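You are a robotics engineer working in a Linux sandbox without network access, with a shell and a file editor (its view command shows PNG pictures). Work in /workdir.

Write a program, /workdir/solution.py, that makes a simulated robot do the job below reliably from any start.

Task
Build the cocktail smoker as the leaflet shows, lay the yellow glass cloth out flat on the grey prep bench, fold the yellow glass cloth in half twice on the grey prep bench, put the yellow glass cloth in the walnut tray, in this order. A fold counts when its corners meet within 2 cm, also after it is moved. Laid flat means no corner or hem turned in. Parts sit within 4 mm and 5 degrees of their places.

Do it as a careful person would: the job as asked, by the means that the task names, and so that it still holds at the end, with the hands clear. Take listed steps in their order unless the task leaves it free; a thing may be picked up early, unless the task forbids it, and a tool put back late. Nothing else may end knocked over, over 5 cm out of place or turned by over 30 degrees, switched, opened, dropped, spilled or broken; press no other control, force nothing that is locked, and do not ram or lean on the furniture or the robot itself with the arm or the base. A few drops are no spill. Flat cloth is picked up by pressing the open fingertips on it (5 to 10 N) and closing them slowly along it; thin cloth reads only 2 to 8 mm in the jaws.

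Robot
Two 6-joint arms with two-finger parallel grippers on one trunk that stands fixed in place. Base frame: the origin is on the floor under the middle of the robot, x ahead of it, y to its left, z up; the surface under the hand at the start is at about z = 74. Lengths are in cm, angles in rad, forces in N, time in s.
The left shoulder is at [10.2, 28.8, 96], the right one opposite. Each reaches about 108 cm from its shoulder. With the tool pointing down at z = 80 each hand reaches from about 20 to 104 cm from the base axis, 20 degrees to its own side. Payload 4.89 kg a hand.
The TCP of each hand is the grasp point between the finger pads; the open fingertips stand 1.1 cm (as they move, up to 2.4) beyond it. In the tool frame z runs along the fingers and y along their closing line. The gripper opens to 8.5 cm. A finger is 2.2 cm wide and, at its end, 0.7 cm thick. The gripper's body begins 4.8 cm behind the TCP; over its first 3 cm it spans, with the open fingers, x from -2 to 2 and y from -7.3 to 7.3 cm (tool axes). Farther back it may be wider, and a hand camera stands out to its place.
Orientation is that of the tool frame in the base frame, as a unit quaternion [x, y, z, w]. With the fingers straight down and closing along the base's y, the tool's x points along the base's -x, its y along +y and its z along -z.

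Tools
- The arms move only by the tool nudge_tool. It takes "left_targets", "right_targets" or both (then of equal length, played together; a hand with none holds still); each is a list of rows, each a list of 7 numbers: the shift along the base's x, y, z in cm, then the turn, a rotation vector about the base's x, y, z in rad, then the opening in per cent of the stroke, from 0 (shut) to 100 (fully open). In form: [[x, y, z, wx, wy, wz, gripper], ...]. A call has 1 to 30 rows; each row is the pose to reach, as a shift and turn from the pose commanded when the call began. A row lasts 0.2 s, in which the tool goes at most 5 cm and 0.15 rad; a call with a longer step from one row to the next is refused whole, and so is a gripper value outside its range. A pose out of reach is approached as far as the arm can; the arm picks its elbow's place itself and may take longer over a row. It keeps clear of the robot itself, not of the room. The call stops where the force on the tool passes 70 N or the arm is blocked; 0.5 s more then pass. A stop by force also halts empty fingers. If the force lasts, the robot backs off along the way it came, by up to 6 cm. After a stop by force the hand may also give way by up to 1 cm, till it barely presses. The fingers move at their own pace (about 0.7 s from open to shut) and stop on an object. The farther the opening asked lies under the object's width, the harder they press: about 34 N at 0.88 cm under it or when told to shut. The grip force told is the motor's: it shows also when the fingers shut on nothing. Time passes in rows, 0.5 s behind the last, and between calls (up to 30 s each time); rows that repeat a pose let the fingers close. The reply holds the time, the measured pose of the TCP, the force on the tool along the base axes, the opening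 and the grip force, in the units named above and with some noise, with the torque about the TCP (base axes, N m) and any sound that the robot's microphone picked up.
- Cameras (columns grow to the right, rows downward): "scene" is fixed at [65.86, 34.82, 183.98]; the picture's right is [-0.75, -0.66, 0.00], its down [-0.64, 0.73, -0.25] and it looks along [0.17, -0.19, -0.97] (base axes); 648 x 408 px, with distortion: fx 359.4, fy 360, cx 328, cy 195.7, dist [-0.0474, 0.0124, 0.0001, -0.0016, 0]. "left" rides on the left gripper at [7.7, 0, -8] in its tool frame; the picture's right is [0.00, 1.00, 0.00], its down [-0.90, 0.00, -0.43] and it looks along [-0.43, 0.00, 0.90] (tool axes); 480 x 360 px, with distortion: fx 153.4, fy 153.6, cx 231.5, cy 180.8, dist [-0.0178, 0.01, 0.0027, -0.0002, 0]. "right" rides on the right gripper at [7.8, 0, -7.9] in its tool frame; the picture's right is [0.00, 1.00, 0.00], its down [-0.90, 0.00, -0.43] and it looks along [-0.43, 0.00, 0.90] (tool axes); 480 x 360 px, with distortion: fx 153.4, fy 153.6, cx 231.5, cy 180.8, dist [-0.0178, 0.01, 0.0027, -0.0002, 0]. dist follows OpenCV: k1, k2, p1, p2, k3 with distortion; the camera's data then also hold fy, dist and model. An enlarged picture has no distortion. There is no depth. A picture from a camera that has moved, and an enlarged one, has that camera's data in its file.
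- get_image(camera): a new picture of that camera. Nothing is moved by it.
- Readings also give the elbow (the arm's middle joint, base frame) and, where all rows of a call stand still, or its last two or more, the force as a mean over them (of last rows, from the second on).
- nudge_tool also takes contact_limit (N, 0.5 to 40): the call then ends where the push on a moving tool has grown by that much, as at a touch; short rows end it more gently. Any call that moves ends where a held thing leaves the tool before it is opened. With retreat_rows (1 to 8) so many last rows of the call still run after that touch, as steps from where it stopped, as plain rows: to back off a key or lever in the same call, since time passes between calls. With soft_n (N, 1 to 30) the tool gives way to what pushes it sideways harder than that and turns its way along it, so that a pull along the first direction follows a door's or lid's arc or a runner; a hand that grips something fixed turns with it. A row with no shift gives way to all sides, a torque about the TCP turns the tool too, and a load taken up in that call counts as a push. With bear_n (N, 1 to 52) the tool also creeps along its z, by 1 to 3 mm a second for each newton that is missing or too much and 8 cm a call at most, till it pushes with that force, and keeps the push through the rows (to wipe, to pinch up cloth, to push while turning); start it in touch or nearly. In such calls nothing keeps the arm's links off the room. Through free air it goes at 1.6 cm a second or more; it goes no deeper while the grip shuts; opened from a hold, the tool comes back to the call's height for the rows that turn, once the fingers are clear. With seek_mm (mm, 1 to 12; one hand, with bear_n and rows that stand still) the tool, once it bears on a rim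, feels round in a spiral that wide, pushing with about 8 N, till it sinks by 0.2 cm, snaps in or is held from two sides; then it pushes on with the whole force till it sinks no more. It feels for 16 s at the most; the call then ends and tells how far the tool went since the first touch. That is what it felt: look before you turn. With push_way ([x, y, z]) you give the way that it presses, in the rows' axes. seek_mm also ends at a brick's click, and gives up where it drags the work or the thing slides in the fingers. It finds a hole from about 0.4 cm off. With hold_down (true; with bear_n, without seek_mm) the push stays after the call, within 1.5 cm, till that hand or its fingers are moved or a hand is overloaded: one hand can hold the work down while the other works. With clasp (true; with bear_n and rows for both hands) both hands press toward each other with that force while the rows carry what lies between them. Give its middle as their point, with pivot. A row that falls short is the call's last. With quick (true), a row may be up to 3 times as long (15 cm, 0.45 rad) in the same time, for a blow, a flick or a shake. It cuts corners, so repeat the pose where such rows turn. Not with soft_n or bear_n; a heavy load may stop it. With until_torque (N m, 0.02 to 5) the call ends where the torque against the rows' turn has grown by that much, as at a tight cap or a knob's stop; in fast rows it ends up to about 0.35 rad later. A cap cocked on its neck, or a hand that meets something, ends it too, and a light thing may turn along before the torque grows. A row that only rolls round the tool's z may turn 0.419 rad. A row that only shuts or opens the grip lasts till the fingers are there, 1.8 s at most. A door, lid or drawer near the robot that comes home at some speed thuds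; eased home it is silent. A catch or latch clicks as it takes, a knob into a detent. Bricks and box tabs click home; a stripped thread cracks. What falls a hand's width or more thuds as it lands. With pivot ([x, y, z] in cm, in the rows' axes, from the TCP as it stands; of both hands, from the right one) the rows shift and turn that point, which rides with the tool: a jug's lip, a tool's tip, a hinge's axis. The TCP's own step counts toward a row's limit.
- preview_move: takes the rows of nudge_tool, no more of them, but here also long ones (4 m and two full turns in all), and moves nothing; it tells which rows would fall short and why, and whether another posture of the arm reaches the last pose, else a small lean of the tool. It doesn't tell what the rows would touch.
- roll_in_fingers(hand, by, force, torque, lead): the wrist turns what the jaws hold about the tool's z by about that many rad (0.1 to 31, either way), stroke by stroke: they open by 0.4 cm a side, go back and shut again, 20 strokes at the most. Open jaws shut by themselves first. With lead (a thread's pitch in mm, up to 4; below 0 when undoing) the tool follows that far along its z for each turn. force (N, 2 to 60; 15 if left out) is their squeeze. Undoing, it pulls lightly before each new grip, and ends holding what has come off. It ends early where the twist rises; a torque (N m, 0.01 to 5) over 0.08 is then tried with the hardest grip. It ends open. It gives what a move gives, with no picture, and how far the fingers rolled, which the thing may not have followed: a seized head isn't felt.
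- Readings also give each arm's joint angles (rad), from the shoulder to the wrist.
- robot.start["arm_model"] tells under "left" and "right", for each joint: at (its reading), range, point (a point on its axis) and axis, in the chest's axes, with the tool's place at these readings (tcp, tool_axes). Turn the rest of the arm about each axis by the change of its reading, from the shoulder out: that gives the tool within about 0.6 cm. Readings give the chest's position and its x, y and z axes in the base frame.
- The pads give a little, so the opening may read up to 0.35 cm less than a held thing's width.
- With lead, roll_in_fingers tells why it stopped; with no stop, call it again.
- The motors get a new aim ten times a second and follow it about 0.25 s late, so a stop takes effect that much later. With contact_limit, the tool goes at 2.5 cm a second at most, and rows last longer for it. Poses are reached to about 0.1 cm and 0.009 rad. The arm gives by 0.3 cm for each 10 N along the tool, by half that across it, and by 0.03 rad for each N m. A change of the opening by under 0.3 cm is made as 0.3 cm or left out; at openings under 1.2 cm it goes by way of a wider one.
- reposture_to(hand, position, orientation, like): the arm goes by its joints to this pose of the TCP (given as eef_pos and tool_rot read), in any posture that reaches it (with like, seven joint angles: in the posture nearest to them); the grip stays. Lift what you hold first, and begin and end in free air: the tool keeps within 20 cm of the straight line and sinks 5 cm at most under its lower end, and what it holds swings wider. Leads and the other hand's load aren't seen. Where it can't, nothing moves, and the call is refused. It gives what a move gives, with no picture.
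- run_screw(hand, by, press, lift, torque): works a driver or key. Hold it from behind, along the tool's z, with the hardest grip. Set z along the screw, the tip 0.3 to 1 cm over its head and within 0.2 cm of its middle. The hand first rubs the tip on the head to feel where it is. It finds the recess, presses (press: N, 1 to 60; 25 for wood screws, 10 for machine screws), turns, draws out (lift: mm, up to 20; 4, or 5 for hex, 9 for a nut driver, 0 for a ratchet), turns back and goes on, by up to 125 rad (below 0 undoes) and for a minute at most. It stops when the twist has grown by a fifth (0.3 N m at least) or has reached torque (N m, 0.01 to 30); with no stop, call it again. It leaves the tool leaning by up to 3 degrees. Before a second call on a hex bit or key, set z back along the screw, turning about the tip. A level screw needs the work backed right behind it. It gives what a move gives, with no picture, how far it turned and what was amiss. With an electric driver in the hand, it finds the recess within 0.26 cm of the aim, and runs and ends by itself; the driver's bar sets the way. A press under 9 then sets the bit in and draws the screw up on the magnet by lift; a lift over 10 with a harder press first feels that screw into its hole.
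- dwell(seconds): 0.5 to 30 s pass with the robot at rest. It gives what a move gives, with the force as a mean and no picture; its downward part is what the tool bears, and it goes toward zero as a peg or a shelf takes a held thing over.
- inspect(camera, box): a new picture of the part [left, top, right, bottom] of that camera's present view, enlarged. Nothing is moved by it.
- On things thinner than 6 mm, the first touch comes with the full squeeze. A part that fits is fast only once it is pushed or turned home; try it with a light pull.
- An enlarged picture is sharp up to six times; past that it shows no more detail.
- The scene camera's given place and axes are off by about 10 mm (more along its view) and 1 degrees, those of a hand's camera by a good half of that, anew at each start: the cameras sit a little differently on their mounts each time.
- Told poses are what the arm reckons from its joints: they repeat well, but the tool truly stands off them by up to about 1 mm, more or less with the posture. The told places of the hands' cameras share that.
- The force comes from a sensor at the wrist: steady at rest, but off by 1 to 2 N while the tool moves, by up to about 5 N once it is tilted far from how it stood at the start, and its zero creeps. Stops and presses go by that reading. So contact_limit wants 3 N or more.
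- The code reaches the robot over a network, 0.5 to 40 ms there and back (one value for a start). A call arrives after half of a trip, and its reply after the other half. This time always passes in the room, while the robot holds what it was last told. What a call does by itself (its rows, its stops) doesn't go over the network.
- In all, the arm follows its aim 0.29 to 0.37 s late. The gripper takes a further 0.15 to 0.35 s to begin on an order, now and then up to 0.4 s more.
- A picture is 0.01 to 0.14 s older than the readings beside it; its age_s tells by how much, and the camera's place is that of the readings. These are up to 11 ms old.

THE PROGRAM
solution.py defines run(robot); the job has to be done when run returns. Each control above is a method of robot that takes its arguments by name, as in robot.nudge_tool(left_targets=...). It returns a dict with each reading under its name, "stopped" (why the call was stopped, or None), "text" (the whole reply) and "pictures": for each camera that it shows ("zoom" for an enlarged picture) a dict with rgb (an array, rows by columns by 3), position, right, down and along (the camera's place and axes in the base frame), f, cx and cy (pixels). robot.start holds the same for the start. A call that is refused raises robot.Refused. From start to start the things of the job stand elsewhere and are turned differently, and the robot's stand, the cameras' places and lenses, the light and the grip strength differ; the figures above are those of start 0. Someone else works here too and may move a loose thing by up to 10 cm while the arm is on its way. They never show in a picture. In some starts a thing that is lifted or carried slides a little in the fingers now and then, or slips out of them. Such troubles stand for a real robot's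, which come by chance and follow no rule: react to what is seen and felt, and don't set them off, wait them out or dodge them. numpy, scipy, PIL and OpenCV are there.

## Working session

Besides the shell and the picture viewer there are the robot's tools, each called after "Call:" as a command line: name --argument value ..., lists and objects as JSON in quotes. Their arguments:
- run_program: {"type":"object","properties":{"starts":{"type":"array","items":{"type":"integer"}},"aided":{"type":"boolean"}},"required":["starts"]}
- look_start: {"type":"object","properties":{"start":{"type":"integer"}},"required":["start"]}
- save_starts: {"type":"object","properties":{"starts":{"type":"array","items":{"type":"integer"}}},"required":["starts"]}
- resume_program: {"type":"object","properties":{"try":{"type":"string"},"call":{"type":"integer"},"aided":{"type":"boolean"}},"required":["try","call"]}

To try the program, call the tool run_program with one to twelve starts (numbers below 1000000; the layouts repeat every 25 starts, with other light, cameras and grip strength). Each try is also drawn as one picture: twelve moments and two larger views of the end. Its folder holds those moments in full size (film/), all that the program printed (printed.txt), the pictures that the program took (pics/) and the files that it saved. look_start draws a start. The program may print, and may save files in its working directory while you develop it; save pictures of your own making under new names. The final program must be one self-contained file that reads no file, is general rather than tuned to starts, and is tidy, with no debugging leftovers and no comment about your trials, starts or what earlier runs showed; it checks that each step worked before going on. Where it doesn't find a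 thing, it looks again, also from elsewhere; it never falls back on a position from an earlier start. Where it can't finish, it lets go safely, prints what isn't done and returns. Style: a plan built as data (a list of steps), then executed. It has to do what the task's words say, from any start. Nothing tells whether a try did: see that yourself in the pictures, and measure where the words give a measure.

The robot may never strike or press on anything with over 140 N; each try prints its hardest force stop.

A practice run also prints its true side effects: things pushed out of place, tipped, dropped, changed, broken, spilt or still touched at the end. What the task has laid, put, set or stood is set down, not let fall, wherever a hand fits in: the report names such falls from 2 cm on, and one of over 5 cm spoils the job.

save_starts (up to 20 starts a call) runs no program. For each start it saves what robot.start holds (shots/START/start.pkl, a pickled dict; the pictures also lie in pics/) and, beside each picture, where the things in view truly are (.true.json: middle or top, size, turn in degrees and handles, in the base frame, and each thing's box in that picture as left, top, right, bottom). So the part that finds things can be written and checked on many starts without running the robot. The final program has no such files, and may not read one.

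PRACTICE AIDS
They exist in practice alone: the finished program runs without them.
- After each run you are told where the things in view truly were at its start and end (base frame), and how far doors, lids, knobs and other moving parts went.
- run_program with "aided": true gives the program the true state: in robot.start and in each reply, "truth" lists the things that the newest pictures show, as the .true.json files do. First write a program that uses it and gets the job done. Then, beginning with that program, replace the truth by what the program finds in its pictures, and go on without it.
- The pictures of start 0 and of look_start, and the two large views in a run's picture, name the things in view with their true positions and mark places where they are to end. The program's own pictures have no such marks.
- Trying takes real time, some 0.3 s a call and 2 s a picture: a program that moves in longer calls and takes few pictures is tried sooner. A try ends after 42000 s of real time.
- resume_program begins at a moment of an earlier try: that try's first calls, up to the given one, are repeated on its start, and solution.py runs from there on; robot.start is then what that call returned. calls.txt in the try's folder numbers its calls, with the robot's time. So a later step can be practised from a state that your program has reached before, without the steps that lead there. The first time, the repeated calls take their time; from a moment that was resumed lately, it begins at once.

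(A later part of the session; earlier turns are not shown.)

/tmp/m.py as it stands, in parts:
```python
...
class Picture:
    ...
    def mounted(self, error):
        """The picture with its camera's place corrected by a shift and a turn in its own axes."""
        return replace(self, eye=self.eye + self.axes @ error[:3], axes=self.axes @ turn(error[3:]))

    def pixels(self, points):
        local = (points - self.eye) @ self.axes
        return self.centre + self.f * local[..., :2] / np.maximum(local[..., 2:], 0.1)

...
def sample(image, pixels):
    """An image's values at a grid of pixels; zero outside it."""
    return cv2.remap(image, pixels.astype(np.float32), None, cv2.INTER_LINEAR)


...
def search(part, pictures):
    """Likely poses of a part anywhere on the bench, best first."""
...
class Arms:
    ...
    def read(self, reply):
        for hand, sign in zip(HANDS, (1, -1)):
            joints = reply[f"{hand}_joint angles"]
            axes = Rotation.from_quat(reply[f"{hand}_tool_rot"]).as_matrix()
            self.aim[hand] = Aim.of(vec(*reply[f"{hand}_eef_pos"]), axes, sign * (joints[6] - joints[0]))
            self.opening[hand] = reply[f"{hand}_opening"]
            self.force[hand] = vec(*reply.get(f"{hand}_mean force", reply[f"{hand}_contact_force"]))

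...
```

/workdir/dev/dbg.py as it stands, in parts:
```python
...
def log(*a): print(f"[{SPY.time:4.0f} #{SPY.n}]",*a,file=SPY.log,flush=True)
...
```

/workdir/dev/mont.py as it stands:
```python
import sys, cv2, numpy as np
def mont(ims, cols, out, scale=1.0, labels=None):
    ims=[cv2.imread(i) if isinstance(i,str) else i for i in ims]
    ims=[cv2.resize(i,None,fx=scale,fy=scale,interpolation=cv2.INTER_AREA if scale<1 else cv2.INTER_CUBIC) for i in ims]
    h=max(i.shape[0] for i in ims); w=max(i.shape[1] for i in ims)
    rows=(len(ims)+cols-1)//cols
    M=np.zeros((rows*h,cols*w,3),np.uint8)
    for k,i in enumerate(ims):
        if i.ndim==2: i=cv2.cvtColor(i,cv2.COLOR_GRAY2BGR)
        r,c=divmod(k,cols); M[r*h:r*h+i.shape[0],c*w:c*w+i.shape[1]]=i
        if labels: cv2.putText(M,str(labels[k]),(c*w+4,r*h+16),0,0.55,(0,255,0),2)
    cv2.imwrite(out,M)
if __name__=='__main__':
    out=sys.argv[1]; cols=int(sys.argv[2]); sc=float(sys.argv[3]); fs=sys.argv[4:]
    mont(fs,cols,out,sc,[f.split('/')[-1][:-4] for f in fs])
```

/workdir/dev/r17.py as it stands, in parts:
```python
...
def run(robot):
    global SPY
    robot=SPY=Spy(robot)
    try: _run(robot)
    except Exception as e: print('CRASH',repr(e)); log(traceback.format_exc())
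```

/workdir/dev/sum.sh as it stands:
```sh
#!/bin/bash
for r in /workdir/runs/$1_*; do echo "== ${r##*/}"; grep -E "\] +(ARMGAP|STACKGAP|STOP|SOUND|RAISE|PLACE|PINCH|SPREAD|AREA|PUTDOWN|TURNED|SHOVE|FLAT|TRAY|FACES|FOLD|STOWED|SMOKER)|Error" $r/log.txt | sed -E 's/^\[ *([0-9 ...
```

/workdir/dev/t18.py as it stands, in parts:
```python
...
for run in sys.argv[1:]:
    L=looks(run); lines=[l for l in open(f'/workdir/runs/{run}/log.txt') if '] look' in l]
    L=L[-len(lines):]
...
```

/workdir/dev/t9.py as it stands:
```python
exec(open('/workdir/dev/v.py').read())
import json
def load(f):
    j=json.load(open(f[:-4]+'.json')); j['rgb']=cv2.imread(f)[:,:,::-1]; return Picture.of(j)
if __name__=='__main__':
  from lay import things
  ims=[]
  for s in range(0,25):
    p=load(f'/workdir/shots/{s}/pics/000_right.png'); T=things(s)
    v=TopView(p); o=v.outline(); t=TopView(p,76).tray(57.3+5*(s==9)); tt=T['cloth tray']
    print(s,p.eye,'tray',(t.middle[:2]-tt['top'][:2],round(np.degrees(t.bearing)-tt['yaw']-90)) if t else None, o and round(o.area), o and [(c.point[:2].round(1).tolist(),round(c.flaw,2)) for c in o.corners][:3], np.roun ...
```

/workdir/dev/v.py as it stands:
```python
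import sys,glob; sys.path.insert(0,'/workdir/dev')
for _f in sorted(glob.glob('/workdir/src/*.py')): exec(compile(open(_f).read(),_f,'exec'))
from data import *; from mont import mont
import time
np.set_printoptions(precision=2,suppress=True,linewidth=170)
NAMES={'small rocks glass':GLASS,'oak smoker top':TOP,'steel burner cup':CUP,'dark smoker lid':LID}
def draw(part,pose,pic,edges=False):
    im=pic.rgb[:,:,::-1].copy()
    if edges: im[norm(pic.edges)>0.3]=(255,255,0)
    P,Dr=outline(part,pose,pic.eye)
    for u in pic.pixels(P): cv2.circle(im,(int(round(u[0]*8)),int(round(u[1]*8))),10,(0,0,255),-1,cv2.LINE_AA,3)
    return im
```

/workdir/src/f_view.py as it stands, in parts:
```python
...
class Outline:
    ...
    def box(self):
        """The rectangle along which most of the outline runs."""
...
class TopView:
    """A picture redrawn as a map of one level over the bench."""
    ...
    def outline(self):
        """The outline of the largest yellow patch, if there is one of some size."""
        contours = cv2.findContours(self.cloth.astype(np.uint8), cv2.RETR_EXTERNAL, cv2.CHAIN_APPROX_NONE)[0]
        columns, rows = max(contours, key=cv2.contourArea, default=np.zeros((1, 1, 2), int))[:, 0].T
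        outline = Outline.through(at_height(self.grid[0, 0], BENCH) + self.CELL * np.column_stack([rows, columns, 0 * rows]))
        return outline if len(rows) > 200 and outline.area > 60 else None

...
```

```bash
cd /workdir; cut -c1-220 runs/067_start3/log.txt | sed -n '/SMOKER/,$p' | head -70
```

```text
[ 241 #87] SMOKER [-0.1 -0.1  4.1]/0 [ 0.  -0.1  9.1]/0 [ 0.  0. 11.]/0 [ 0.   0.  12.2]/0
[ 246 #89] look area 375 box [81.33 -0.3 ] -0.24 [20.31 18.99] m3.28 [([69.9, -5.9], 2.0), ([94.7, 1.9], 2.6), ([75.5, -10.1], 4.0)] TRUE ([[84.1, -10.0, 74.1], [72.7, -2.1, 74.4], [70.1, -5.6, 74.4], [95.0, 2.2, 74.1]],
[ 246 #89] PLACE 56.69999999999992 [-24.7   18.66] [78.95  1.51 74.  ]
[ 250 #91] look area 366 box [81.07 -0.12] -0.17 [20.33 18.7 ] m3.56 [([69.9, -6.0], 2.4), ([94.7, 1.8], 3.0), ([75.6, -10.1], 4.0)] TRUE ([[84.1, -10.0, 74.1], [72.7, -2.1, 74.4], [70.1, -5.6, 74.4], [95.0, 2.2, 74.1]],
[ 250 #91] AREA 366
[ 270 #96] PINCH right 0.29 c2@0.6 [70.76 -3.89 79.09]
[ 280 #99] look area 500 box [ 81.73 -22.28] -1.26 [39.16 12.48] m4.28 [([69.1, -5.8], 0.8), ([89.8, -24.0], 4.8), ([73.4, -23.2], 5.2), ([92.0, -44.0], 5.9)] TRUE ([[86.3, -11.0, 74.1], [73.9, -23.2, 74.2], [78.6, -28.7
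[ 292 #103] PINCH left 0.22 c3@2.0 [71.21 -7.37 79.16]
[ 323 #113] SPREAD
[ 333 #115] look area 1008 box [80.2   1.75] 0.05 [38.47 26.32] m2.13 [([62.0, -12.5], 1.1), ([100.7, -8.8], 1.5), ([60.5, 14.7], 2.2), ([99.5, 11.8], 8.1)] TRUE ([[101.3, -8.8, 74.1], [62.1, -12.3, 74.1], [60.7, 14.7, 7
[ 333 #115] AREA 1008
[ 333 #115] AREA 1008
[ 333 #115] SHOVE [-6.97 -5.59] -0.05
[ 351 #123] look area 1028 box [73.77 -2.33] 0.06 [38.13 27.05] m1.77 [([93.9, -13.8], 1.5), ([55.1, -17.6], 2.6), ([55.7, 10.0], 3.2), ([91.4, 12.6], 3.5)] TRUE ([[94.6, -13.8, 74.1], [55.4, -17.1, 73.6], [55.9, 9.6, 71
[ 351 #123] EDGE [3.1 1.4] 2.2 [[91.9, 12.0], [53.6, 9.5], [55.3, -16.7], [93.6, -14.2]] [[55.4, -17.1, 73.6], [55.9, 9.6, 71.2], [91.6, 13.1, 74.3], [94.6, -13.8, 74.1]]
[ 370 #128] FACES True [0.14, 0.22] 
[ 376 #130]    STOP stopped in row 20 (left hand): the held thing left the tool; the commanded pose is now the measured one
[ 376 #130] RAISE turn_over Rumpled('the cloth slipped or lost its shape')
[ 376 #130] PUTDOWN {'left': 0.0, 'right': 0.22}
[ 409 #142] look area 321 box [80.64  3.83] 0.79 [18.17 18.16] m4.28 [([82.1, -7.1], 2.0), ([81.0, 14.2], 3.0), ([63.4, 2.1], 4.0), ([91.6, 0.4], 6.1)] TRUE ([[87.8, -1.8, 74.2], [63.8, 2.0, 76.1], [82.6, -7.2, 74.1], [7
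[ 409 #142] AREA 321
[ 425 #147] PINCH right 0.0 c2@3.6 [81.41 -4.83 79.05]
[ 425 #147] RAISE spread Rumpled('the cloth slipped or lost its shape')
[ 425 #147] PUTDOWN {'left': 8.53, 'right': 0.0}
[ 443 #154] look area 320 box [80.63  3.95] 0.82 [18.53 18.14] m3.90 [([81.1, 14.1], 2.5), ([81.6, -8.0], 2.7), ([63.4, 1.9], 4.8), ([92.2, 5.6], 6.6)] TRUE ([[88.1, -1.7, 74.2], [63.9, 2.0, 76.1], [82.1, -7.5, 74.3], [7
[ 443 #154] AREA 320
[ 464 #159] PINCH right 0.29 c3@6.5 [81.82 11.71 79.08]
[ 476 #162] look area 315 box [ 83.49 -31.63] -0.19 [20.65 17.38] m5.40 [([93.0, -44.7], 2.7), ([93.3, -29.8], 4.5), ([72.4, -18.0], 5.9), ([70.6, -22.9], 9.8)] TRUE ([[80.6, -22.8, 74.1], [80.7, -34.7, 74.7], [83.4, -21
[ 476 #162] PINCH left 9.9
[ 493 #166] look area 329 box [ 77.65 -23.92] -1.21 [28.54 10.8 ] m3.22 [([78.0, -36.8], 3.9), ([67.5, -8.8], 4.1), ([81.5, -14.3], 4.3), ([75.5, -10.1], 11.2)] TRUE ([[75.9, -8.8, 76.9], [80.1, -24.3, 74.4], [81.5, -13.
[ 493 #166] PINCH left 9.9
[ 510 #170] look area 351 box [ 75.69 -21.04] -1.17 [29.5  11.38] m4.56 [([77.9, -3.2], 2.2), ([68.5, -8.1], 3.5), ([84.0, -27.9], 4.2), ([82.9, -18.1], 4.2)] TRUE ([[78.7, -7.9, 74.1], [70.8, -22.3, 74.1], [83.0, -17.7,
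[ 526 #174] PINCH left 0.25 c3@1.4 [76.05 -5.08 78.98]
[ 555 #184] SPREAD
[ 564 #186] look area 493 box [72.19  4.95] 0.98 [25.76 21.5 ] m8.81 [([80.1, -5.0], 2.5), ([55.4, -2.6], 3.7), ([55.4, 4.4], 3.8), ([64.0, -7.0], 7.5)] TRUE ([[80.5, -4.8, 74.1], [55.9, -2.3, 74.6], [64.5, -6.5, 74.7], 
[ 564 #186] SHOVE [5. 0.] 0
[ 582 #194] look area 487 box [77.06  5.82] 0.94 [24.32 19.33] m8.08 [([85.1, -4.8], 2.0), ([60.8, -2.5], 3.4), ([60.2, 4.2], 4.0), ([68.8, -7.0], 5.6)] TRUE ([[85.6, -4.6, 74.1], [61.0, -2.5, 74.4], [69.2, -6.5, 74.7], 
[ 582 #194] AREA 487
[ 602 #199] PINCH right 0.22 c0@2.8 [83.81 -2.77 79.09]
[ 612 #202] look area 312 box [ 76.14 -24.14] -0.78 [24.66 11.63] m7.10 [([70.5, -9.2], 1.0), ([65.1, -20.3], 1.9), ([86.0, -41.7], 9.5)] TRUE ([[79.5, -29.8, 87.8], [75.3, -12.0, 74.1], [65.6, -20.2, 74.7], [83.0, -25.9
[ 612 #202] PINCH left 9.9
[ 628 #206] look area 322 box [79.99  1.24] -1.55 [8.94 5.27] m35.70 [([67.8, 6.4], 2.9), ([68.1, -0.6], 4.3), ([78.1, -36.6], 4.9), ([85.5, 0.7], 7.8)] TRUE ([[76.6, -23.1, 84.3], [84.7, 4.6, 74.1], [69.2, 6.0, 74.1], [
[ 628 #206] PINCH left 9.9
[ 645 #210] look area 456 box [ 77.92 -14.93] -1.55 [44.01 10.16] m3.82 [([73.9, 10.5], 3.6), ([80.5, -36.4], 15.1), ([77.5, -38.7], 15.5)] TRUE ([[74.7, -23.3, 84.5], [73.7, -3.1, 74.1], [74.7, 9.0, 74.1], [74.2, -13.5,
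[ 657 #214] PINCH left 0.29 c2@1.9 [72.88  8.09 79.11]
[ 690 #225] SPREAD
[ 700 #227] look area 569 box [76.11  5.46] -0.35 [36.46 15.19] m8.89 [([89.7, -8.1], 1.2), ([74.8, -7.2], 1.7), ([57.4, 12.5], 4.9), ([99.7, 14.6], 7.3)] TRUE ([[57.6, 11.3, 74.1], [90.1, -7.8, 74.3], [97.5, 11.6, 74.9]
[ 700 #227] AREA 569
[ 720 #232] PINCH right 0.22 c1@1.9 [88.25 -6.16 78.87]
[ 730 #235] look area 362 box [ 80.11 -27.27] -1.29 [27.75 12.91] m5.68 [([82.4, -13.8], 2.7), ([89.6, -42.9], 2.8), ([64.8, -10.5], 6.6)] TRUE ([[65.0, -11.6, 74.1], [78.7, -29.6, 88.5], [76.2, -28.7, 76.5], [77.3, -28.
[ 730 #235] PINCH left 9.9
[ 746 #239] look area 316 box [ 78.55 -16.66] -1.37 [39.11  7.61] m3.64 [([70.8, 3.8], 2.2), ([83.1, -24.7], 6.5), ([82.8, -39.0], 10.0), ([73.8, -16.4], 12.8)] TRUE ([[74.6, -6.9, 74.7], [75.8, -24.8, 85.5], [76.0, -14.
[ 746 #239] PINCH left 9.9
[ 763 #243] look area 554 box [ 79.19 -16.73] 1.52 [40.32 13.3 ] m6.92 [([85.3, 6.6], 2.7), ([65.3, -17.3], 5.4), ([75.4, 0.6], 7.2), ([82.0, -37.0], 8.8)] TRUE ([[75.0, 0.5, 74.8], [74.6, -22.9, 86.0], [67.9, -17.3, 74.
[ 780 #247] PINCH left 0.25 c0@8.2 [83.72  4.45 79.01]
[ 812 #257] SPREAD
[ 822 #259] look area 783 box [81.73  4.06] 0.23 [37.6  21.39] m4.03 [([66.5, -11.6], 1.3), ([102.7, 4.9], 2.8), ([61.2, 15.3], 6.9), ([99.3, 16.1], 9.4)] TRUE ([[92.2, 12.6, 74.1], [61.7, 14.7, 74.1], [66.7, -10.8, 75.3
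[ 822 #259] AREA 783
[ 836 #264] PINCH right 0.25 c2@2.1 [66.83 -9.31 79.08]
[ 846 #267] look area 471 box [ 75.12 -14.64] -1.13 [17.38  8.65] m22.96 [([89.0, -13.8], 3.4), ([73.0, -28.5], 7.6), ([70.4, -22.5], 8.1), ([89.8, -42.9], 8.8)] TRUE ([[79.3, -4.7, 74.1], [71.1, -23.0, 74.2], [78.8, -29
[ 846 #267] PINCH left 9.9
[ 863 #271] look area 420 box [ 80.07 -17.  ] -1.44 [39.96  9.3 ] m9.07 [([70.4, 2.2], 2.4), ([76.4, 13.4], 9.3), ([82.1, -37.7], 12.0)] TRUE ([[78.3, 12.5, 74.1], [78.7, -3.9, 75.5], [75.8, -24.1, 89.0], [73.9, 2.5, 74.
[ 863 #271] PINCH left 9.9
[ 880 #275] look area 409 box [ 74.27 -17.96] -1.45 [39.66  9.88] m5.90 [([66.7, 1.7], 5.2), ([76.6, 8.4], 5.3), ([80.2, 8.2], 5.3), ([81.1, -7.7], 6.4)] TRUE ([[80.1, 8.4, 75.0], [80.9, -6.7, 75.3], [76.0, -24.1, 89.1],
[ 891 #279] PINCH left 0.32 c3@2.8 [67.66 -0.66 79.04]
[ 921 #289] SPREAD
[ 931 #291] look area 368 box [83.96  8.28] -0.34 [41.86  9.67] m5.85 [([100.7, -6.0], 4.3), ([94.2, 15.2], 6.6), ([63.0, 14.0], 6.9), ([104.0, -1.5], 8.4)] TRUE ([[99.9, -5.6, 75.6], [84.9, 4.1, 75.6], [63.8, 14.5, 76.0
[ 931 #291] AREA 368
[ 952 #296] PINCH right 0.29 c0@1.8 [98.98 -4.73 78.8 ]
[ 963 #299] look area 389 box [68.73 -9.55] 0.50 [8.07 7.53] m33.96 [([87.5, -42.4], 3.0), ([79.6, -38.8], 5.9), ([80.9, 4.4], 7.1), ([67.2, -23.9], 9.8)] TRUE ([[79.5, -29.1, 91.6], [76.1, -10.6, 75.3], [81.7, 4.3, 76.0
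```

```bash
cd /workdir; for r in runs/067_start* runs/059_start*; do echo "== $r $(grep -m1 TURNED $r/log.txt | sed 's/.*z\[/z[/')  $(grep STOWED $r/log.txt | awk '{print $NF}')"; grep -m2 -E "PINCH" $r/log.txt | cut -c12-120 | tr '\n' ' '; grep -m1 -B2 "PINCH" $r/log.txt | grep look | sed -E 's/.*m[0-9.]+ \[\((\[[^]]*\]).*TRUE \(\[\[[^]]*\], \[[^]]*\], (\[[^]]*\]).*/ seen \1 true \2/'; done
```

```text
== runs/067_start0 z[0.1 0.  0.4 0.5]  1.1
PINCH right 0.25 c2@0.6 [70.73 -3.81 79.03] PINCH left 0.2 c3@2.1 [71.38 -3.28 79.06]  seen [69.9, -5.9] true [70.1, -5.6, 74.4]
== runs/067_start12 z[0.  0.3 0.7 0. ]  0.7
PINCH right 0.28 c2@1.0 [70.79 -3.85 79.  ] PINCH left 0.24 c3@1.8 [70.48 -4.59 78.99]  seen [69.9, -6.0] true [70.1, -5.6, 74.4]
== runs/067_start17 z[0.1 0.  1.8 0. ]  2.7
PINCH right 0.29 c2@1.2 [70.95 -3.93 79.03]  PINCH left 0.25 c3@1.9 [72.14 -1.46 78.98]  seen [70.1, -6.0] true [70.1, -5.6, 74.4]
== runs/067_start19 z[0.1 0.  0.7 0.2]  1.3
PINCH right 0.28 c2@1.0 [70.89 -3.9  79.09]  PINCH left 0.21 c3@2.1 [69.95 -9.41 79.08]  seen [70.1, -6.0] true [70.1, -5.6, 74.4]
== runs/067_start21 z[0.1 0.  1.7 0.9]  2.2
PINCH right 0.28 c2@1.0 [70.97 -3.69 79.03] PINCH left 0.2 c3@0.6 [72.06 -4.67 79.19]  seen [70.1, -5.8] true [70.1, -5.6, 74.4]
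== runs/067_start23 z[0.1 0.  1.7 0.9]  2.1
 PINCH right 0.28 c2@0.8 [70.88  1.09 79.17]  PINCH left 0.2 c3@1.3 [71.1  -4.37 78.94]  seen [70.1, -1.1] true [70.1, -0.6, 74.4]
== runs/067_start24 z[0.  0.1 0.8 0. ]  0.8
 PINCH right 0.27 c2@0.7 [70.97  6.18 78.96]  PINCH left 0.23 c3@1.8 [67.58  2.26 79.06]  seen [70.1, 4.0] true [70.1, 4.4, 74.4]
== runs/067_start3   
PINCH right 0.29 c2@0.6 [70.76 -3.89 79.09]  PINCH left 0.22 c3@2.0 [71.21 -7.37 79.16]  seen [69.9, -6.0] true [70.1, -5.6, 74.4]
== runs/067_start6 z[0.  0.  1.4 0.6]  2.0
PINCH right 0.25 c2@1.1 [70.93 -3.87 79.14]  PINCH left 0.19 c3@1.0 [70.74 -6.02 79.12]  seen [70.1, -6.0] true [70.1, -5.6, 74.4]
== runs/067_start9 z[0.  0.  0.5 0. ]  1.1
PINCH right 0.27 c2@1.0 [76.01 11.39 79.06] PINCH left 0.27 c3@1.9 [75.17 -1.51 79.01]  seen [75.2, 9.3] true [75.1, 9.4, 74.4]
== runs/059_start11 z[0.1 0.  0.7 0.5]  1.3
PINCH right 0.23 c2@1.2 [71.09 16.11 78.93]  PINCH left 0.17 c3@1.8 [68.82  3.09 79.07]  seen [70.2, 14.0] true [70.1, 14.4, 74.4]
== runs/059_start13 z[0.1 0.  1.7 1.3]  1.8
PINCH right 0.23 c2@0.7 [70.83 11.23 79.06] PINCH left 0.29 c3@1.0 [69.23 -2.3  79.09]  seen [69.9, 9.1] true [70.1, 9.4, 74.4]
== runs/059_start15 z[-0.1  0.   1.5 -0.7]  1.8
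PINCH right 0.23 c2@0.7 [70.68  0.99 79.02] PINCH left 0.29 c3@2.0 [70.26 -3.   79.08]  seen [69.8, -1.1] true [70.1, -0.6, 74.4]
== runs/059_start16 z[0.1 0.  1.8 0. ]  0.9
PINCH right 0.28 c2@1.2 [71.06 16.41 79.06] PINCH left 0.24 c3@2.2 [69.11  3.39 79.08]  seen [70.2, 14.2] true [70.1, 14.4, 74.4]
== runs/059_start18 z[0.1 0.  1.7 0.4]  1.8
PINCH right 0.29 c2@0.7 [70.83  6.11 79.02] PINCH left 0.21 c3@2.0 [70.25  0.43 79.09]  seen [70.0, 4.0] true [70.1, 4.4, 74.4]
== runs/059_start19 z[-3.1  0.   0.3 -2.1]  
PINCH right 0.28 c2@0.8 [70.92 -3.78 79.03] PINCH left 0.23 c3@1.0 [ 69.27 -10.66  79.05]  seen [70.1, -5.9] true [70.1, -5.6, 74.4]
== runs/059_start21 z[-0.5  0.   1.7  0.5]  1.6
PINCH right 0.28 c2@0.8 [70.96 -3.8  79.04] PINCH left 0.2 c3@1.5 [71.96 -4.23 79.13]  seen [70.0, -5.9] true [70.1, -5.6, 74.4]
== runs/059_start22 z[-0.5  0.   1.8  1.1]  1.6
PINCH right 0.27 c2@0.5 [70.94 -3.75 79.1 ] PINCH left 0.24 c3@0.7 [73.23 -2.81 78.99]  seen [70.0, -5.8] true [70.1, -5.6, 74.4]
== runs/059_start3 z[-3.1  0.   1.7 -1.8]  
PINCH right 0.29 c2@0.6 [70.81 -3.81 79.  ]  PINCH left 0.22 c3@2.0 [71.06 -7.97 79.06]  seen [69.8, -5.9] true [70.1, -5.6, 74.4]
== runs/059_start7 z[0.  0.  0.7 0.3]  1.1
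 PINCH right 0.28 c2@1.1 [70.93 11.07 79.11]  PINCH left 0.16 c3@2.0 [69.88  5.88 79.07]  seen [70.1, 9.0] true [70.1, 9.4, 74.4]
```

```bash
cd /workdir; cat dev/tv.py; ls runs/067_start21/pics | tail -42 | tr '\n' ' '; grep -n -E "inspect|get_image" runs/067_start21/calls.txt | tail -30 | cut -c1-120
```

```text
import os
exec(open('/workdir/dev/t9.py').read().split("if __name__")[0])
def top(f,half=float(os.environ.get("HALF",26)),scale=float(os.environ.get("SC",1)),mount=None):
    p=load(f); v=TopView(p); o=v.outline
    c=o.box.middle if o else vec(80,0,74); k=7*scale; n=int(2*half*k)
    g=np.dstack([*np.meshgrid(c[0]+half-np.arange(n)/k,c[1]+half-np.arange(n)/k,indexing='ij'),np.full((n,n),74.2)])
    im=np.ascontiguousarray(sample(p.rgb,p.pixels(g))[:,:,::-1])
    uv=lambda P:(int((c[1]+half-P[1])*k),int((c[0]+half-P[0])*k))
    if o:
        for P in o.rim[::2]: cv2.circle(im,uv(P),0,(0,0,255),-1)
        for q in v.corners[:5]:
            cv2.line(im,uv(q.point),uv(q.point+3*heading(q.inward)),(255,0,0),1); cv2.putText(im,f'{q.flaw:.2f}',uv(q.point),0,0.45,(255,255,255),1)
    return im
def looks(run):
    out=[]
    for f in sorted(glob.glob(f'/workdir/runs/{run}/pics/*_zoom.json')):
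        j=json.load(open(f))
        if 200<j['f']<240 and j['position'][2]>105: out.append(f[:-5]+'.png')
    return out
if __name__=='__main__':
    fs=[]
    for a in sys.argv[2:]:
        r,*idx=a.split(':'); L=looks(r); fs+=[L[int(i)] for i in idx[0].split(',')] if idx else L
    mont([top(f) for f in fs],int(sys.argv[1]),'/workdir/view/a.png',labels=[f.split('/')[-3][4:]+' '+f.split('/')[-1][:3] for f in fs])
159_zoom.json 159_zoom.png 160_left.json 160_left.png 163_zoom.json 163_zoom.png 171_scene.json 171_scene.png 175_zoom.json 175_zoom.png 181_scene.json 181_scene.png 196_zoom.json 196_zoom.png 206_zoom.json 206_zoom.png 230_zoom.json 230_zoom.png 240_zoom.json 240_zoom.png 264_zoom.json 264_zoom.png 273_zoom.json 273_zoom.png 283_zoom.json 283_zoom.png 292_zoom.json 292_zoom.png 303_zoom.json 303_zoom.png 313_zoom.json 313_zoom.png 321_zoom.json 321_zoom.png 324_zoom.json 324_zoom.png 334_zoom.json 334_zoom.png 343_right.json 343_right.png 351_zoom.json 351_zoom.png 123:123 199.8 s inspect
125:125 203.7 s inspect
126:126 204.1 s get_image
129:129 208.7 s inspect
130:130 208.7 s inspect
131:131 208.8 s inspect
132:132 208.8 s inspect
133:133 208.8 s inspect
134:134 208.8 s inspect
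135:135 208.8 s inspect
136:136 208.9 s get_image
139:139 212.8 s inspect
145:145 232.7 s get_image
149:149 242.3 s inspect
154:154 253.3 s get_image
167:167 294.6 s inspect
176:176 312.3 s inspect
197:197 375.1 s inspect
206:206 391.8 s inspect
227:227 453.8 s inspect
236:236 470.7 s inspect
245:245 496.9 s inspect
253:253 519.2 s inspect
263:263 543.3 s inspect
272:272 569.2 s inspect
280:280 590.6 s inspect
282:282 593.2 s inspect
292:292 620.6 s inspect
300:300 647.7 s get_image
307:307 669.3 s inspect
```

```bash
cd /workdir; F=""; for s in 17 21 6 24; do L=($(ls runs/067_start$s/pics/*_zoom.png | tail -8)); F="$F ${L[1]} ${L[2]} ${L[3]}"; done; python3 dev/mont.py view/a.png 3 0.9 $F; echo $F
```

```text
runs/067_start17/pics/323_zoom.png runs/067_start17/pics/334_zoom.png runs/067_start17/pics/344_zoom.png runs/067_start21/pics/292_zoom.png runs/067_start21/pics/303_zoom.png runs/067_start21/pics/313_zoom.png runs/067_start6/pics/326_zoom.png runs/067_start6/pics/337_zoom.png runs/067_start6/pics/347_zoom.png runs/067_start24/pics/312_zoom.png runs/067_start24/pics/323_zoom.png runs/067_start24/pics/333_zoom.png
```

View /workdir/view/a.png

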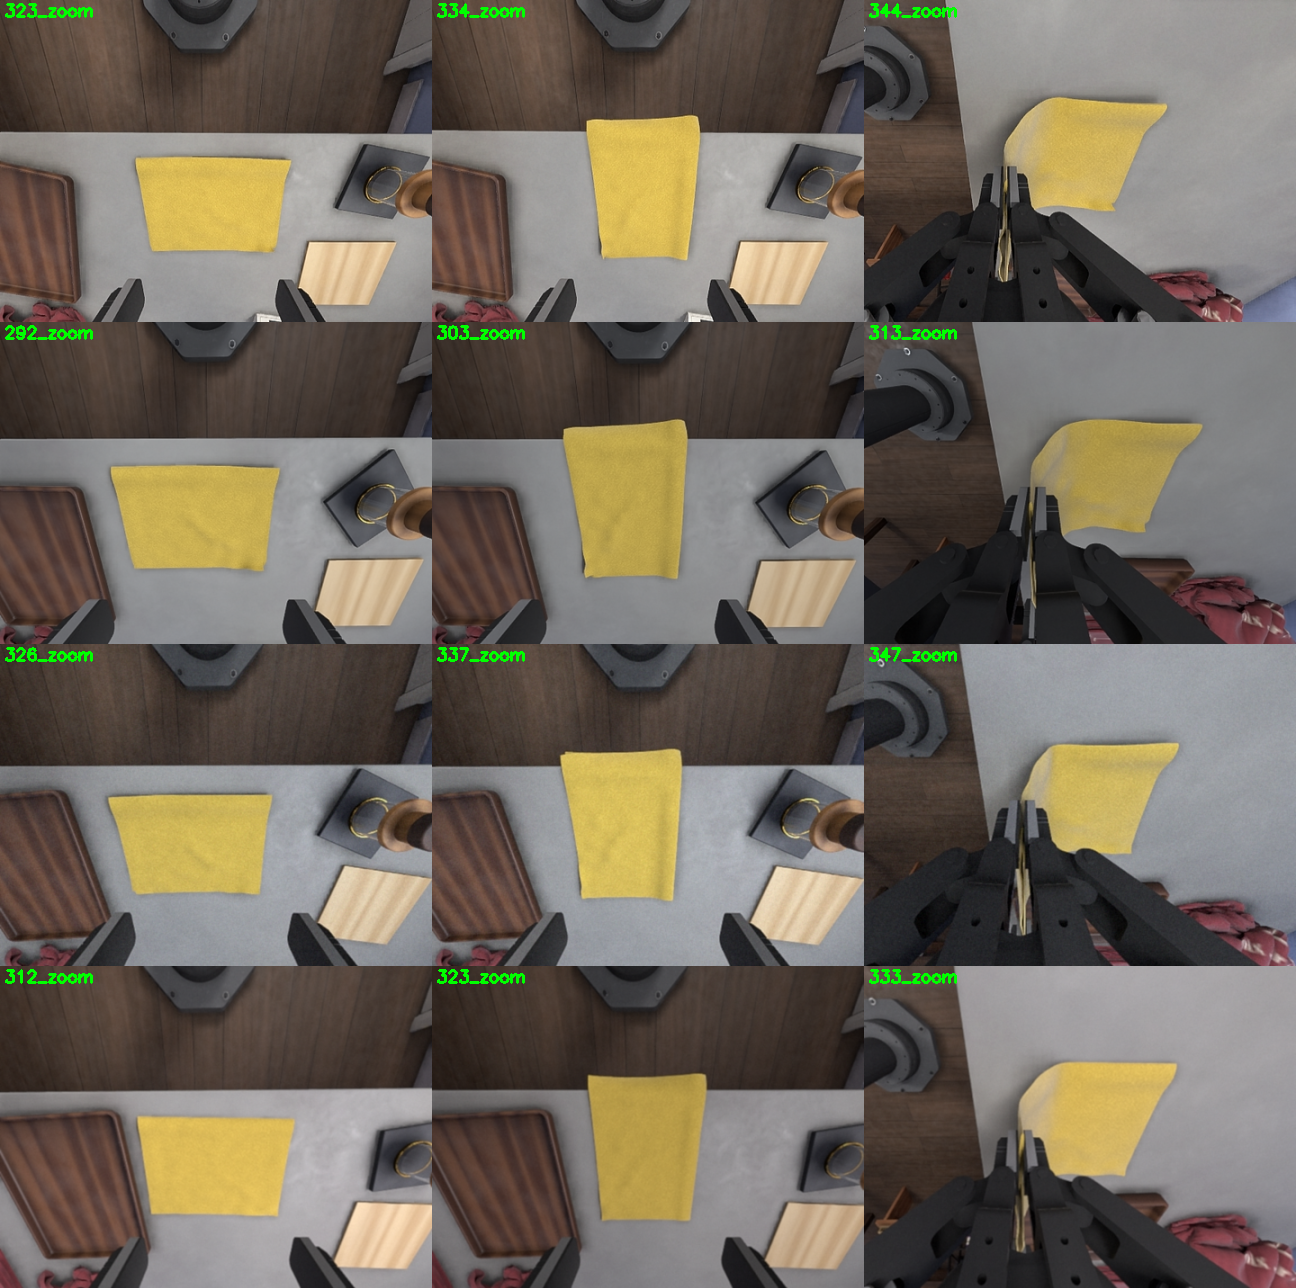

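```bash
cd /workdir; cat dev/t9.py | head -30; cat > dev/t31.py <<'E'
import os,re,pickle
exec(open('/workdir/dev/t9.py').read().split("if __name__")[0])
def case(run):
    st=run.split('start')[1]; mount=pickle.load(open(f'/workdir/dev/state_{st}.pkl','rb'))[0]
    L=sorted(glob.glob(f'/workdir/runs/{run}/pics/*_zoom.png'))[-8:]
    lines=open(f'/workdir/runs/{run}/log.txt').read().split('\n')
    fi=[i for i,l in enumerate(lines) if '] far ' in l]
    if len(fi)<2: return None
    far=np.array(eval(lines[fi[-1]][lines[fi[-1]].rindex('[['):]))
    e=[l for l in lines[:fi[-1]] if '] EDGE' in l][-1]; pre=np.array(eval(e[e.rindex('[['):]))
    return TopView(load(L[2]).mounted(mount)),pre,TopView(load(L[3]).mounted(mount)),far,load(L[2]).mounted(mount),load(L[3]).mounted(mount)
def draw(v,p,C,c,half=15,k=14):
    n=int(2*half*k)
    g=np.dstack([*np.meshgrid(c[0]+half-np.arange(n)/k,c[1]+half-np.arange(n)/k,indexing='ij'),np.full((n,n),74.2)])
    im=np.ascontiguousarray(sample(p.rgb,p.pixels(g))[:,:,::-1])
    uv=lambda P:(int((c[1]+half-P[1])*k),int((c[0]+half-P[0])*k))
    for P in v.outline.rim[::2]: cv2.circle(im,uv(P),0,(0,0,255),-1)
    for P in C: cv2.circle(im,uv(P),2,(255,0,0) if P[2]<74.3 else (0,160,0),-1)
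    return im
if __name__=='__main__':
    ims=[];lab=[]
    for s in sys.argv[1:]:
        a,pre,b,far,pa,pb=case(s); c=a.outline.box.middle
        ims+=[draw(a,pa,pre,c),draw(b,pb,far[2:],c)]; lab+=[s[4:]]*2
    mont(ims,4,'/workdir/view/a.png',labels=lab)
E
python3 dev/t31.py 067_start17 067_start21 067_start23 067_start6 067_start24 067_start9
```

```text
exec(open('/workdir/dev/v.py').read())
import json
def load(f):
    j=json.load(open(f[:-4]+'.json')); j['rgb']=cv2.imread(f)[:,:,::-1]; return Picture.of(j)
if __name__=='__main__':
  from lay import things
  ims=[]
  for s in range(0,25):
    p=load(f'/workdir/shots/{s}/pics/000_right.png'); T=things(s)
    v=TopView(p); o=v.outline(); t=TopView(p,76).tray(57.3+5*(s==9)); tt=T['cloth tray']
    print(s,p.eye,'tray',(t.middle[:2]-tt['top'][:2],round(np.degrees(t.bearing)-tt['yaw']-90)) if t else None, o and round(o.area), o and [(c.point[:2].round(1).tolist(),round(c.flaw,2)) for c in o.corners][:3], np.round(v.free_strip(T['yellow glass cloth']['centre'][1]),1))
```

View /workdir/view/a.png

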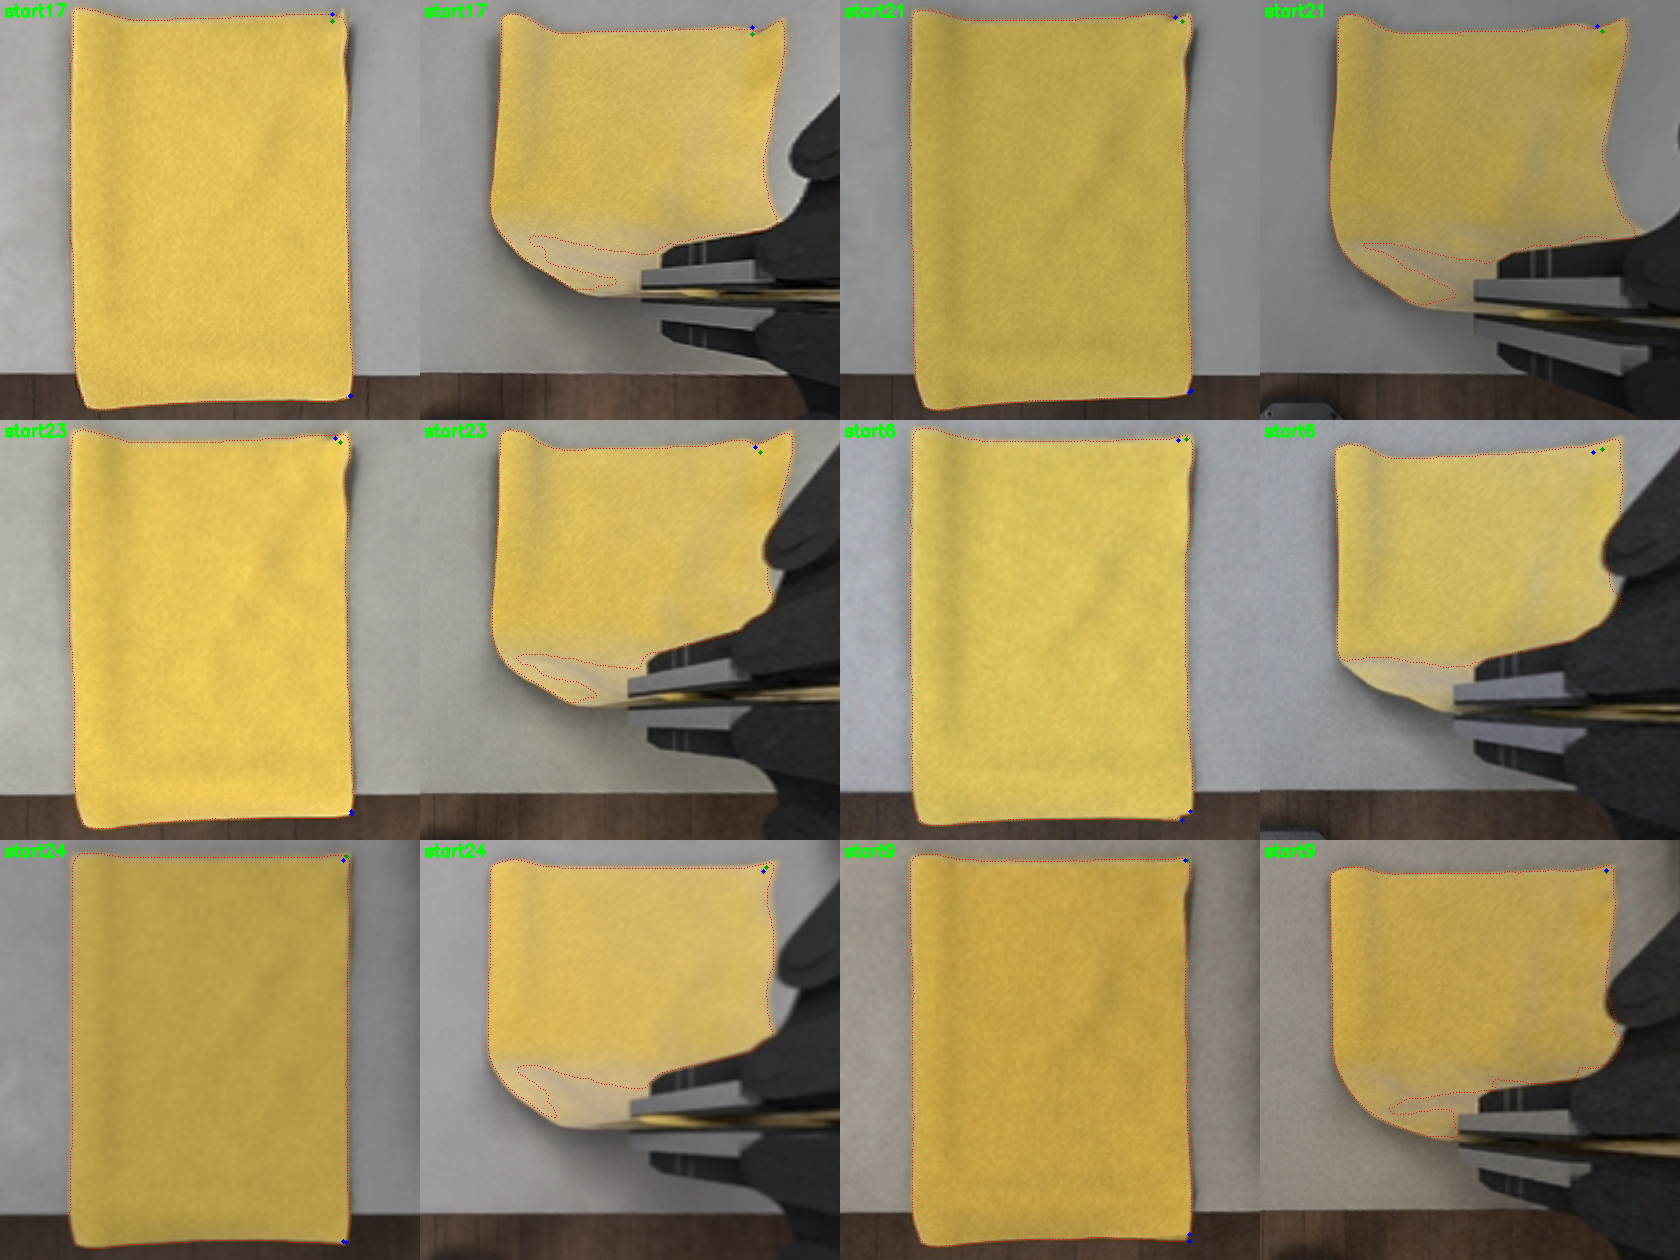

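```bash
cd /workdir; cat > dev/t32.py <<'E'
import sys,re,numpy as np
np.set_printoptions(precision=1,suppress=True,linewidth=200)
for run in sys.argv[1:]:
    lines=open(f'{run}/log.txt').read().split('\n')
    k=[l for l in lines if 'TURNED' in l]; 
    for i,l in enumerate(lines):
        if '] far ' in l:
            C=np.array(eval(l[l.rindex('[['):])); m=re.search(r'array\(\[ *([-\d.]+), +([-\d.]+).*float64\(([-\d.e]+)',l)
            if not m: continue
            fx,fy,b=map(float,m.groups())
            n=next(x for x in lines[i:] if 'look area' in x); D=np.array(eval(n[n.index('TRUE (')+6:n.rindex(']]')+2]))
            o=np.array([fx,fy,74.1])
            print(run[5:].ljust(12),k[0][k[0].index('z['):].ljust(22),f'{b:6.3f}','before',*(C-o)[C[:,2]<77],'after',*(D-o))
E
python3 dev/t32.py runs/067_start{17,21,23,6,0,12,19,24,9} > /tmp/o.txt; awk 'NR%2==1' /tmp/o.txt; echo; awk 'NR%2==0' /tmp/o.txt
```

```text
067_start17  z[0.1 0.  1.8 0. ]      0.022 before [  0.6 -13.8   0. ] [-0.4 13.6  0.1] after [  0.6 -13.8   0. ] [  0.6 -13.9   0.2] [-0.4 13.1  1.7] [-0.4 13.6  0.1]
067_start21  z[0.1 0.  1.7 0.9]      0.000 before [  0.4 -13.7   0. ] [-0.2 13.7  0. ] after [  0.4 -13.7   0. ] [  0.4 -13.4   0.2] [ 0.2 13.3  1.4] [-0.2 13.7  0. ]
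067_start23  z[0.1 0.  1.7 0.9]      0.024 before [  0.1 -13.9   0. ] [-0.7 13.6  0. ] after [  0.7 -13.8   0. ] [  0.8 -13.4   0.2] [-0.4 13.4  1.6] [-0.7 13.6  0. ]
067_start6   z[0.  0.  1.4 0.6]      0.006 before [ -0.  -13.9   0. ] [-0.4 13.6  0.1] after [  0.2 -13.8   0. ] [  0.8 -13.    0.2] [ 0.4 13.7  0.9] [-0.3 13.6  0. ]
067_start0   z[0.1 0.  0.4 0.5]     -0.007 before [  0.3 -13.8   0. ] [-0.  13.8  0. ] after [  0.4 -13.8   0. ] [  0.4 -13.4   0.2] [ 0.3 14.2  0.6] [ 0.3 13.8  0. ]
067_start12  z[0.  0.3 0.7 0. ]     -0.022 before [  0.1 -13.6   0. ] [-0.  13.8  0. ] after [  0.2 -13.7   0. ] [  0.1 -13.2   0.4] [ 0.5 14.2  0.7] [ 0.3 13.8  0. ]
067_start19  z[0.1 0.  0.7 0.2]      0.008 before [  0.1 -14.    0. ] [-0.2 13.5  0.2] after [  0.2 -14.1   0. ] [  0.7 -13.2   0.2] [ 0.3 14.3  0.6] [ 0.2 13.5  0. ]
067_start24  z[0.  0.1 0.8 0. ]     -0.022 before [ -0.2 -13.8   0. ] [-0.1 13.7  0.1] after [ -0.1 -13.9   0. ] [  0.2 -13.8   0.3] [ 0.8 14.   0.6] [ 0.5 13.7  0.1]
067_start9   z[0.  0.  0.5 0. ]     -0.022 before [  0.1 -13.8   0. ] [-0.  13.7  0. ] after [  0.2 -13.8   0. ] [  0.3 -13.1   0.3] [ 0.9 13.6  0.7] [ 0.7 13.7  0. ]

067_start17  z[0.1 0.  1.8 0. ]      0.026 before [-0.2 -8.4  1.7] [ 0.3 -8.4  0.1] after [ 0.2 -9.9  1.1] [ 0.8 -9.7  1.1] [ 1.2 -8.7  1. ] [ 1.6 -8.1  0. ]
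067_start21  z[0.1 0.  1.7 0.9]      0.028 before [ 0.  -9.4  1.4] [ 0.3 -9.   0. ] after [ 0.2 -9.9  0.9] [ 0.1 -9.8  0.6] [ 0.9 -9.3  0.5] [ 1.  -8.7  0. ]
067_start23  z[0.1 0.  1.7 0.9]      0.025 before [-0.3 -9.   1.6] [ 0.  -8.7  0. ] after [ 0.4 -9.9  0.9] [ 0.2 -9.8  0.6] [ 1.1 -9.   0.5] [ 1.2 -8.4  0. ]
067_start6   z[0.  0.  1.4 0.6]      0.052 before [ 0.4 -9.5  0.9] [ 0.2 -8.9  0. ] after [  0.9 -10.3   0.8] [  0.6 -10.5   0.2] [ 1.7 -9.2  0.6] [ 1.5 -8.6  0. ]
067_start0   z[0.1 0.  0.4 0.5]      0.024 before [ 0.6 -9.8  0.6] [ 0.3 -9.8  0. ] after [ 0.9 -9.5  0.8] [ 0.7 -9.7  0.6] [ 0.6 -9.9  0.4] [ 0.3 -9.8  0. ]
067_start12  z[0.  0.3 0.7 0. ]      0.004 before [ 0.2 -9.7  0.7] [-0.2 -9.6  0. ] after [ 0.5 -9.9  0.7] [ 0.5 -9.6  0.5] [ 0.4 -9.8  0.4] [-0.  -9.6  0. ]
067_start19  z[0.1 0.  0.7 0.2]     -0.015 before [ 0.  -9.8  0.6] [-0.7 -9.8  0. ] after [ 0.3 -9.5  0.7] [ 0.1 -9.7  0.4] [ 0.  -9.9  0.3] [-0.7 -9.9  0. ]
067_start24  z[0.  0.1 0.8 0. ]     -0.005 before [ 0.  -9.8  0.6] [-0.3 -9.6  0. ] after [ 0.5 -9.5  0.6] [ 0.6 -9.6  0.4] [ 0.2 -9.8  0.3] [-0.1 -9.5  0. ]
067_start9   z[0.  0.  0.5 0. ]      0.019 before [  0.1 -10.    0.7] [  0.2 -10.    0. ] after [  0.8 -10.3   0.7] [  0.8 -10.1   0.4] [ 1.1 -9.8  0.3] [ 1.1 -9.7  0. ]
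```

```bash
cd /workdir; cat dev/r11.py; for s in 17 21 23 6 9 24; do t=$(grep -m1 FOLD runs/067_start$s/log.txt | sed -E 's/^\[ *([0-9]+).*/\1/'); echo "== $s $t"; awk -v t=$t '$2>t-6 && $2<t+2' runs/067_start$s/calls.txt | cut -c1-60; done
```

```text
def run(robot):
    try:
        cloth=begin(robot); CHECK[0]=1
        steps=[cloth.lay_flat,lambda:cloth.fold(FOLDS[0]),lambda:cloth.fold(FOLDS[1]),cloth.put_away]
        if P.get('first',0): cloth.look()
        for s in steps[P.get('first',0):P.get('last',4)]: s()
    except Exception as e: print('TROUBLE',repr(e)); log(traceback.format_exc())
== 17 570
281 564.9 s nudge_tool
282 570.0 s nudge_tool
283 570.0 s inspect
284 571.7 s nudge_tool
== 21 519
251 514.1 s nudge_tool
252 519.2 s nudge_tool
253 519.2 s inspect
254 520.9 s nudge_tool
== 23 549
269 543.5 s nudge_tool
270 548.6 s nudge_tool
271 548.6 s inspect
272 550.3 s nudge_tool
== 6 570
284 565.3 s nudge_tool
285 570.4 s nudge_tool
286 570.4 s inspect
== 9 544
251 539.0 s nudge_tool
252 544.1 s nudge_tool
253 544.2 s inspect
254 545.9 s nudge_tool
== 24 548
270 543.3 s nudge_tool
271 548.3 s nudge_tool
272 548.3 s inspect
```

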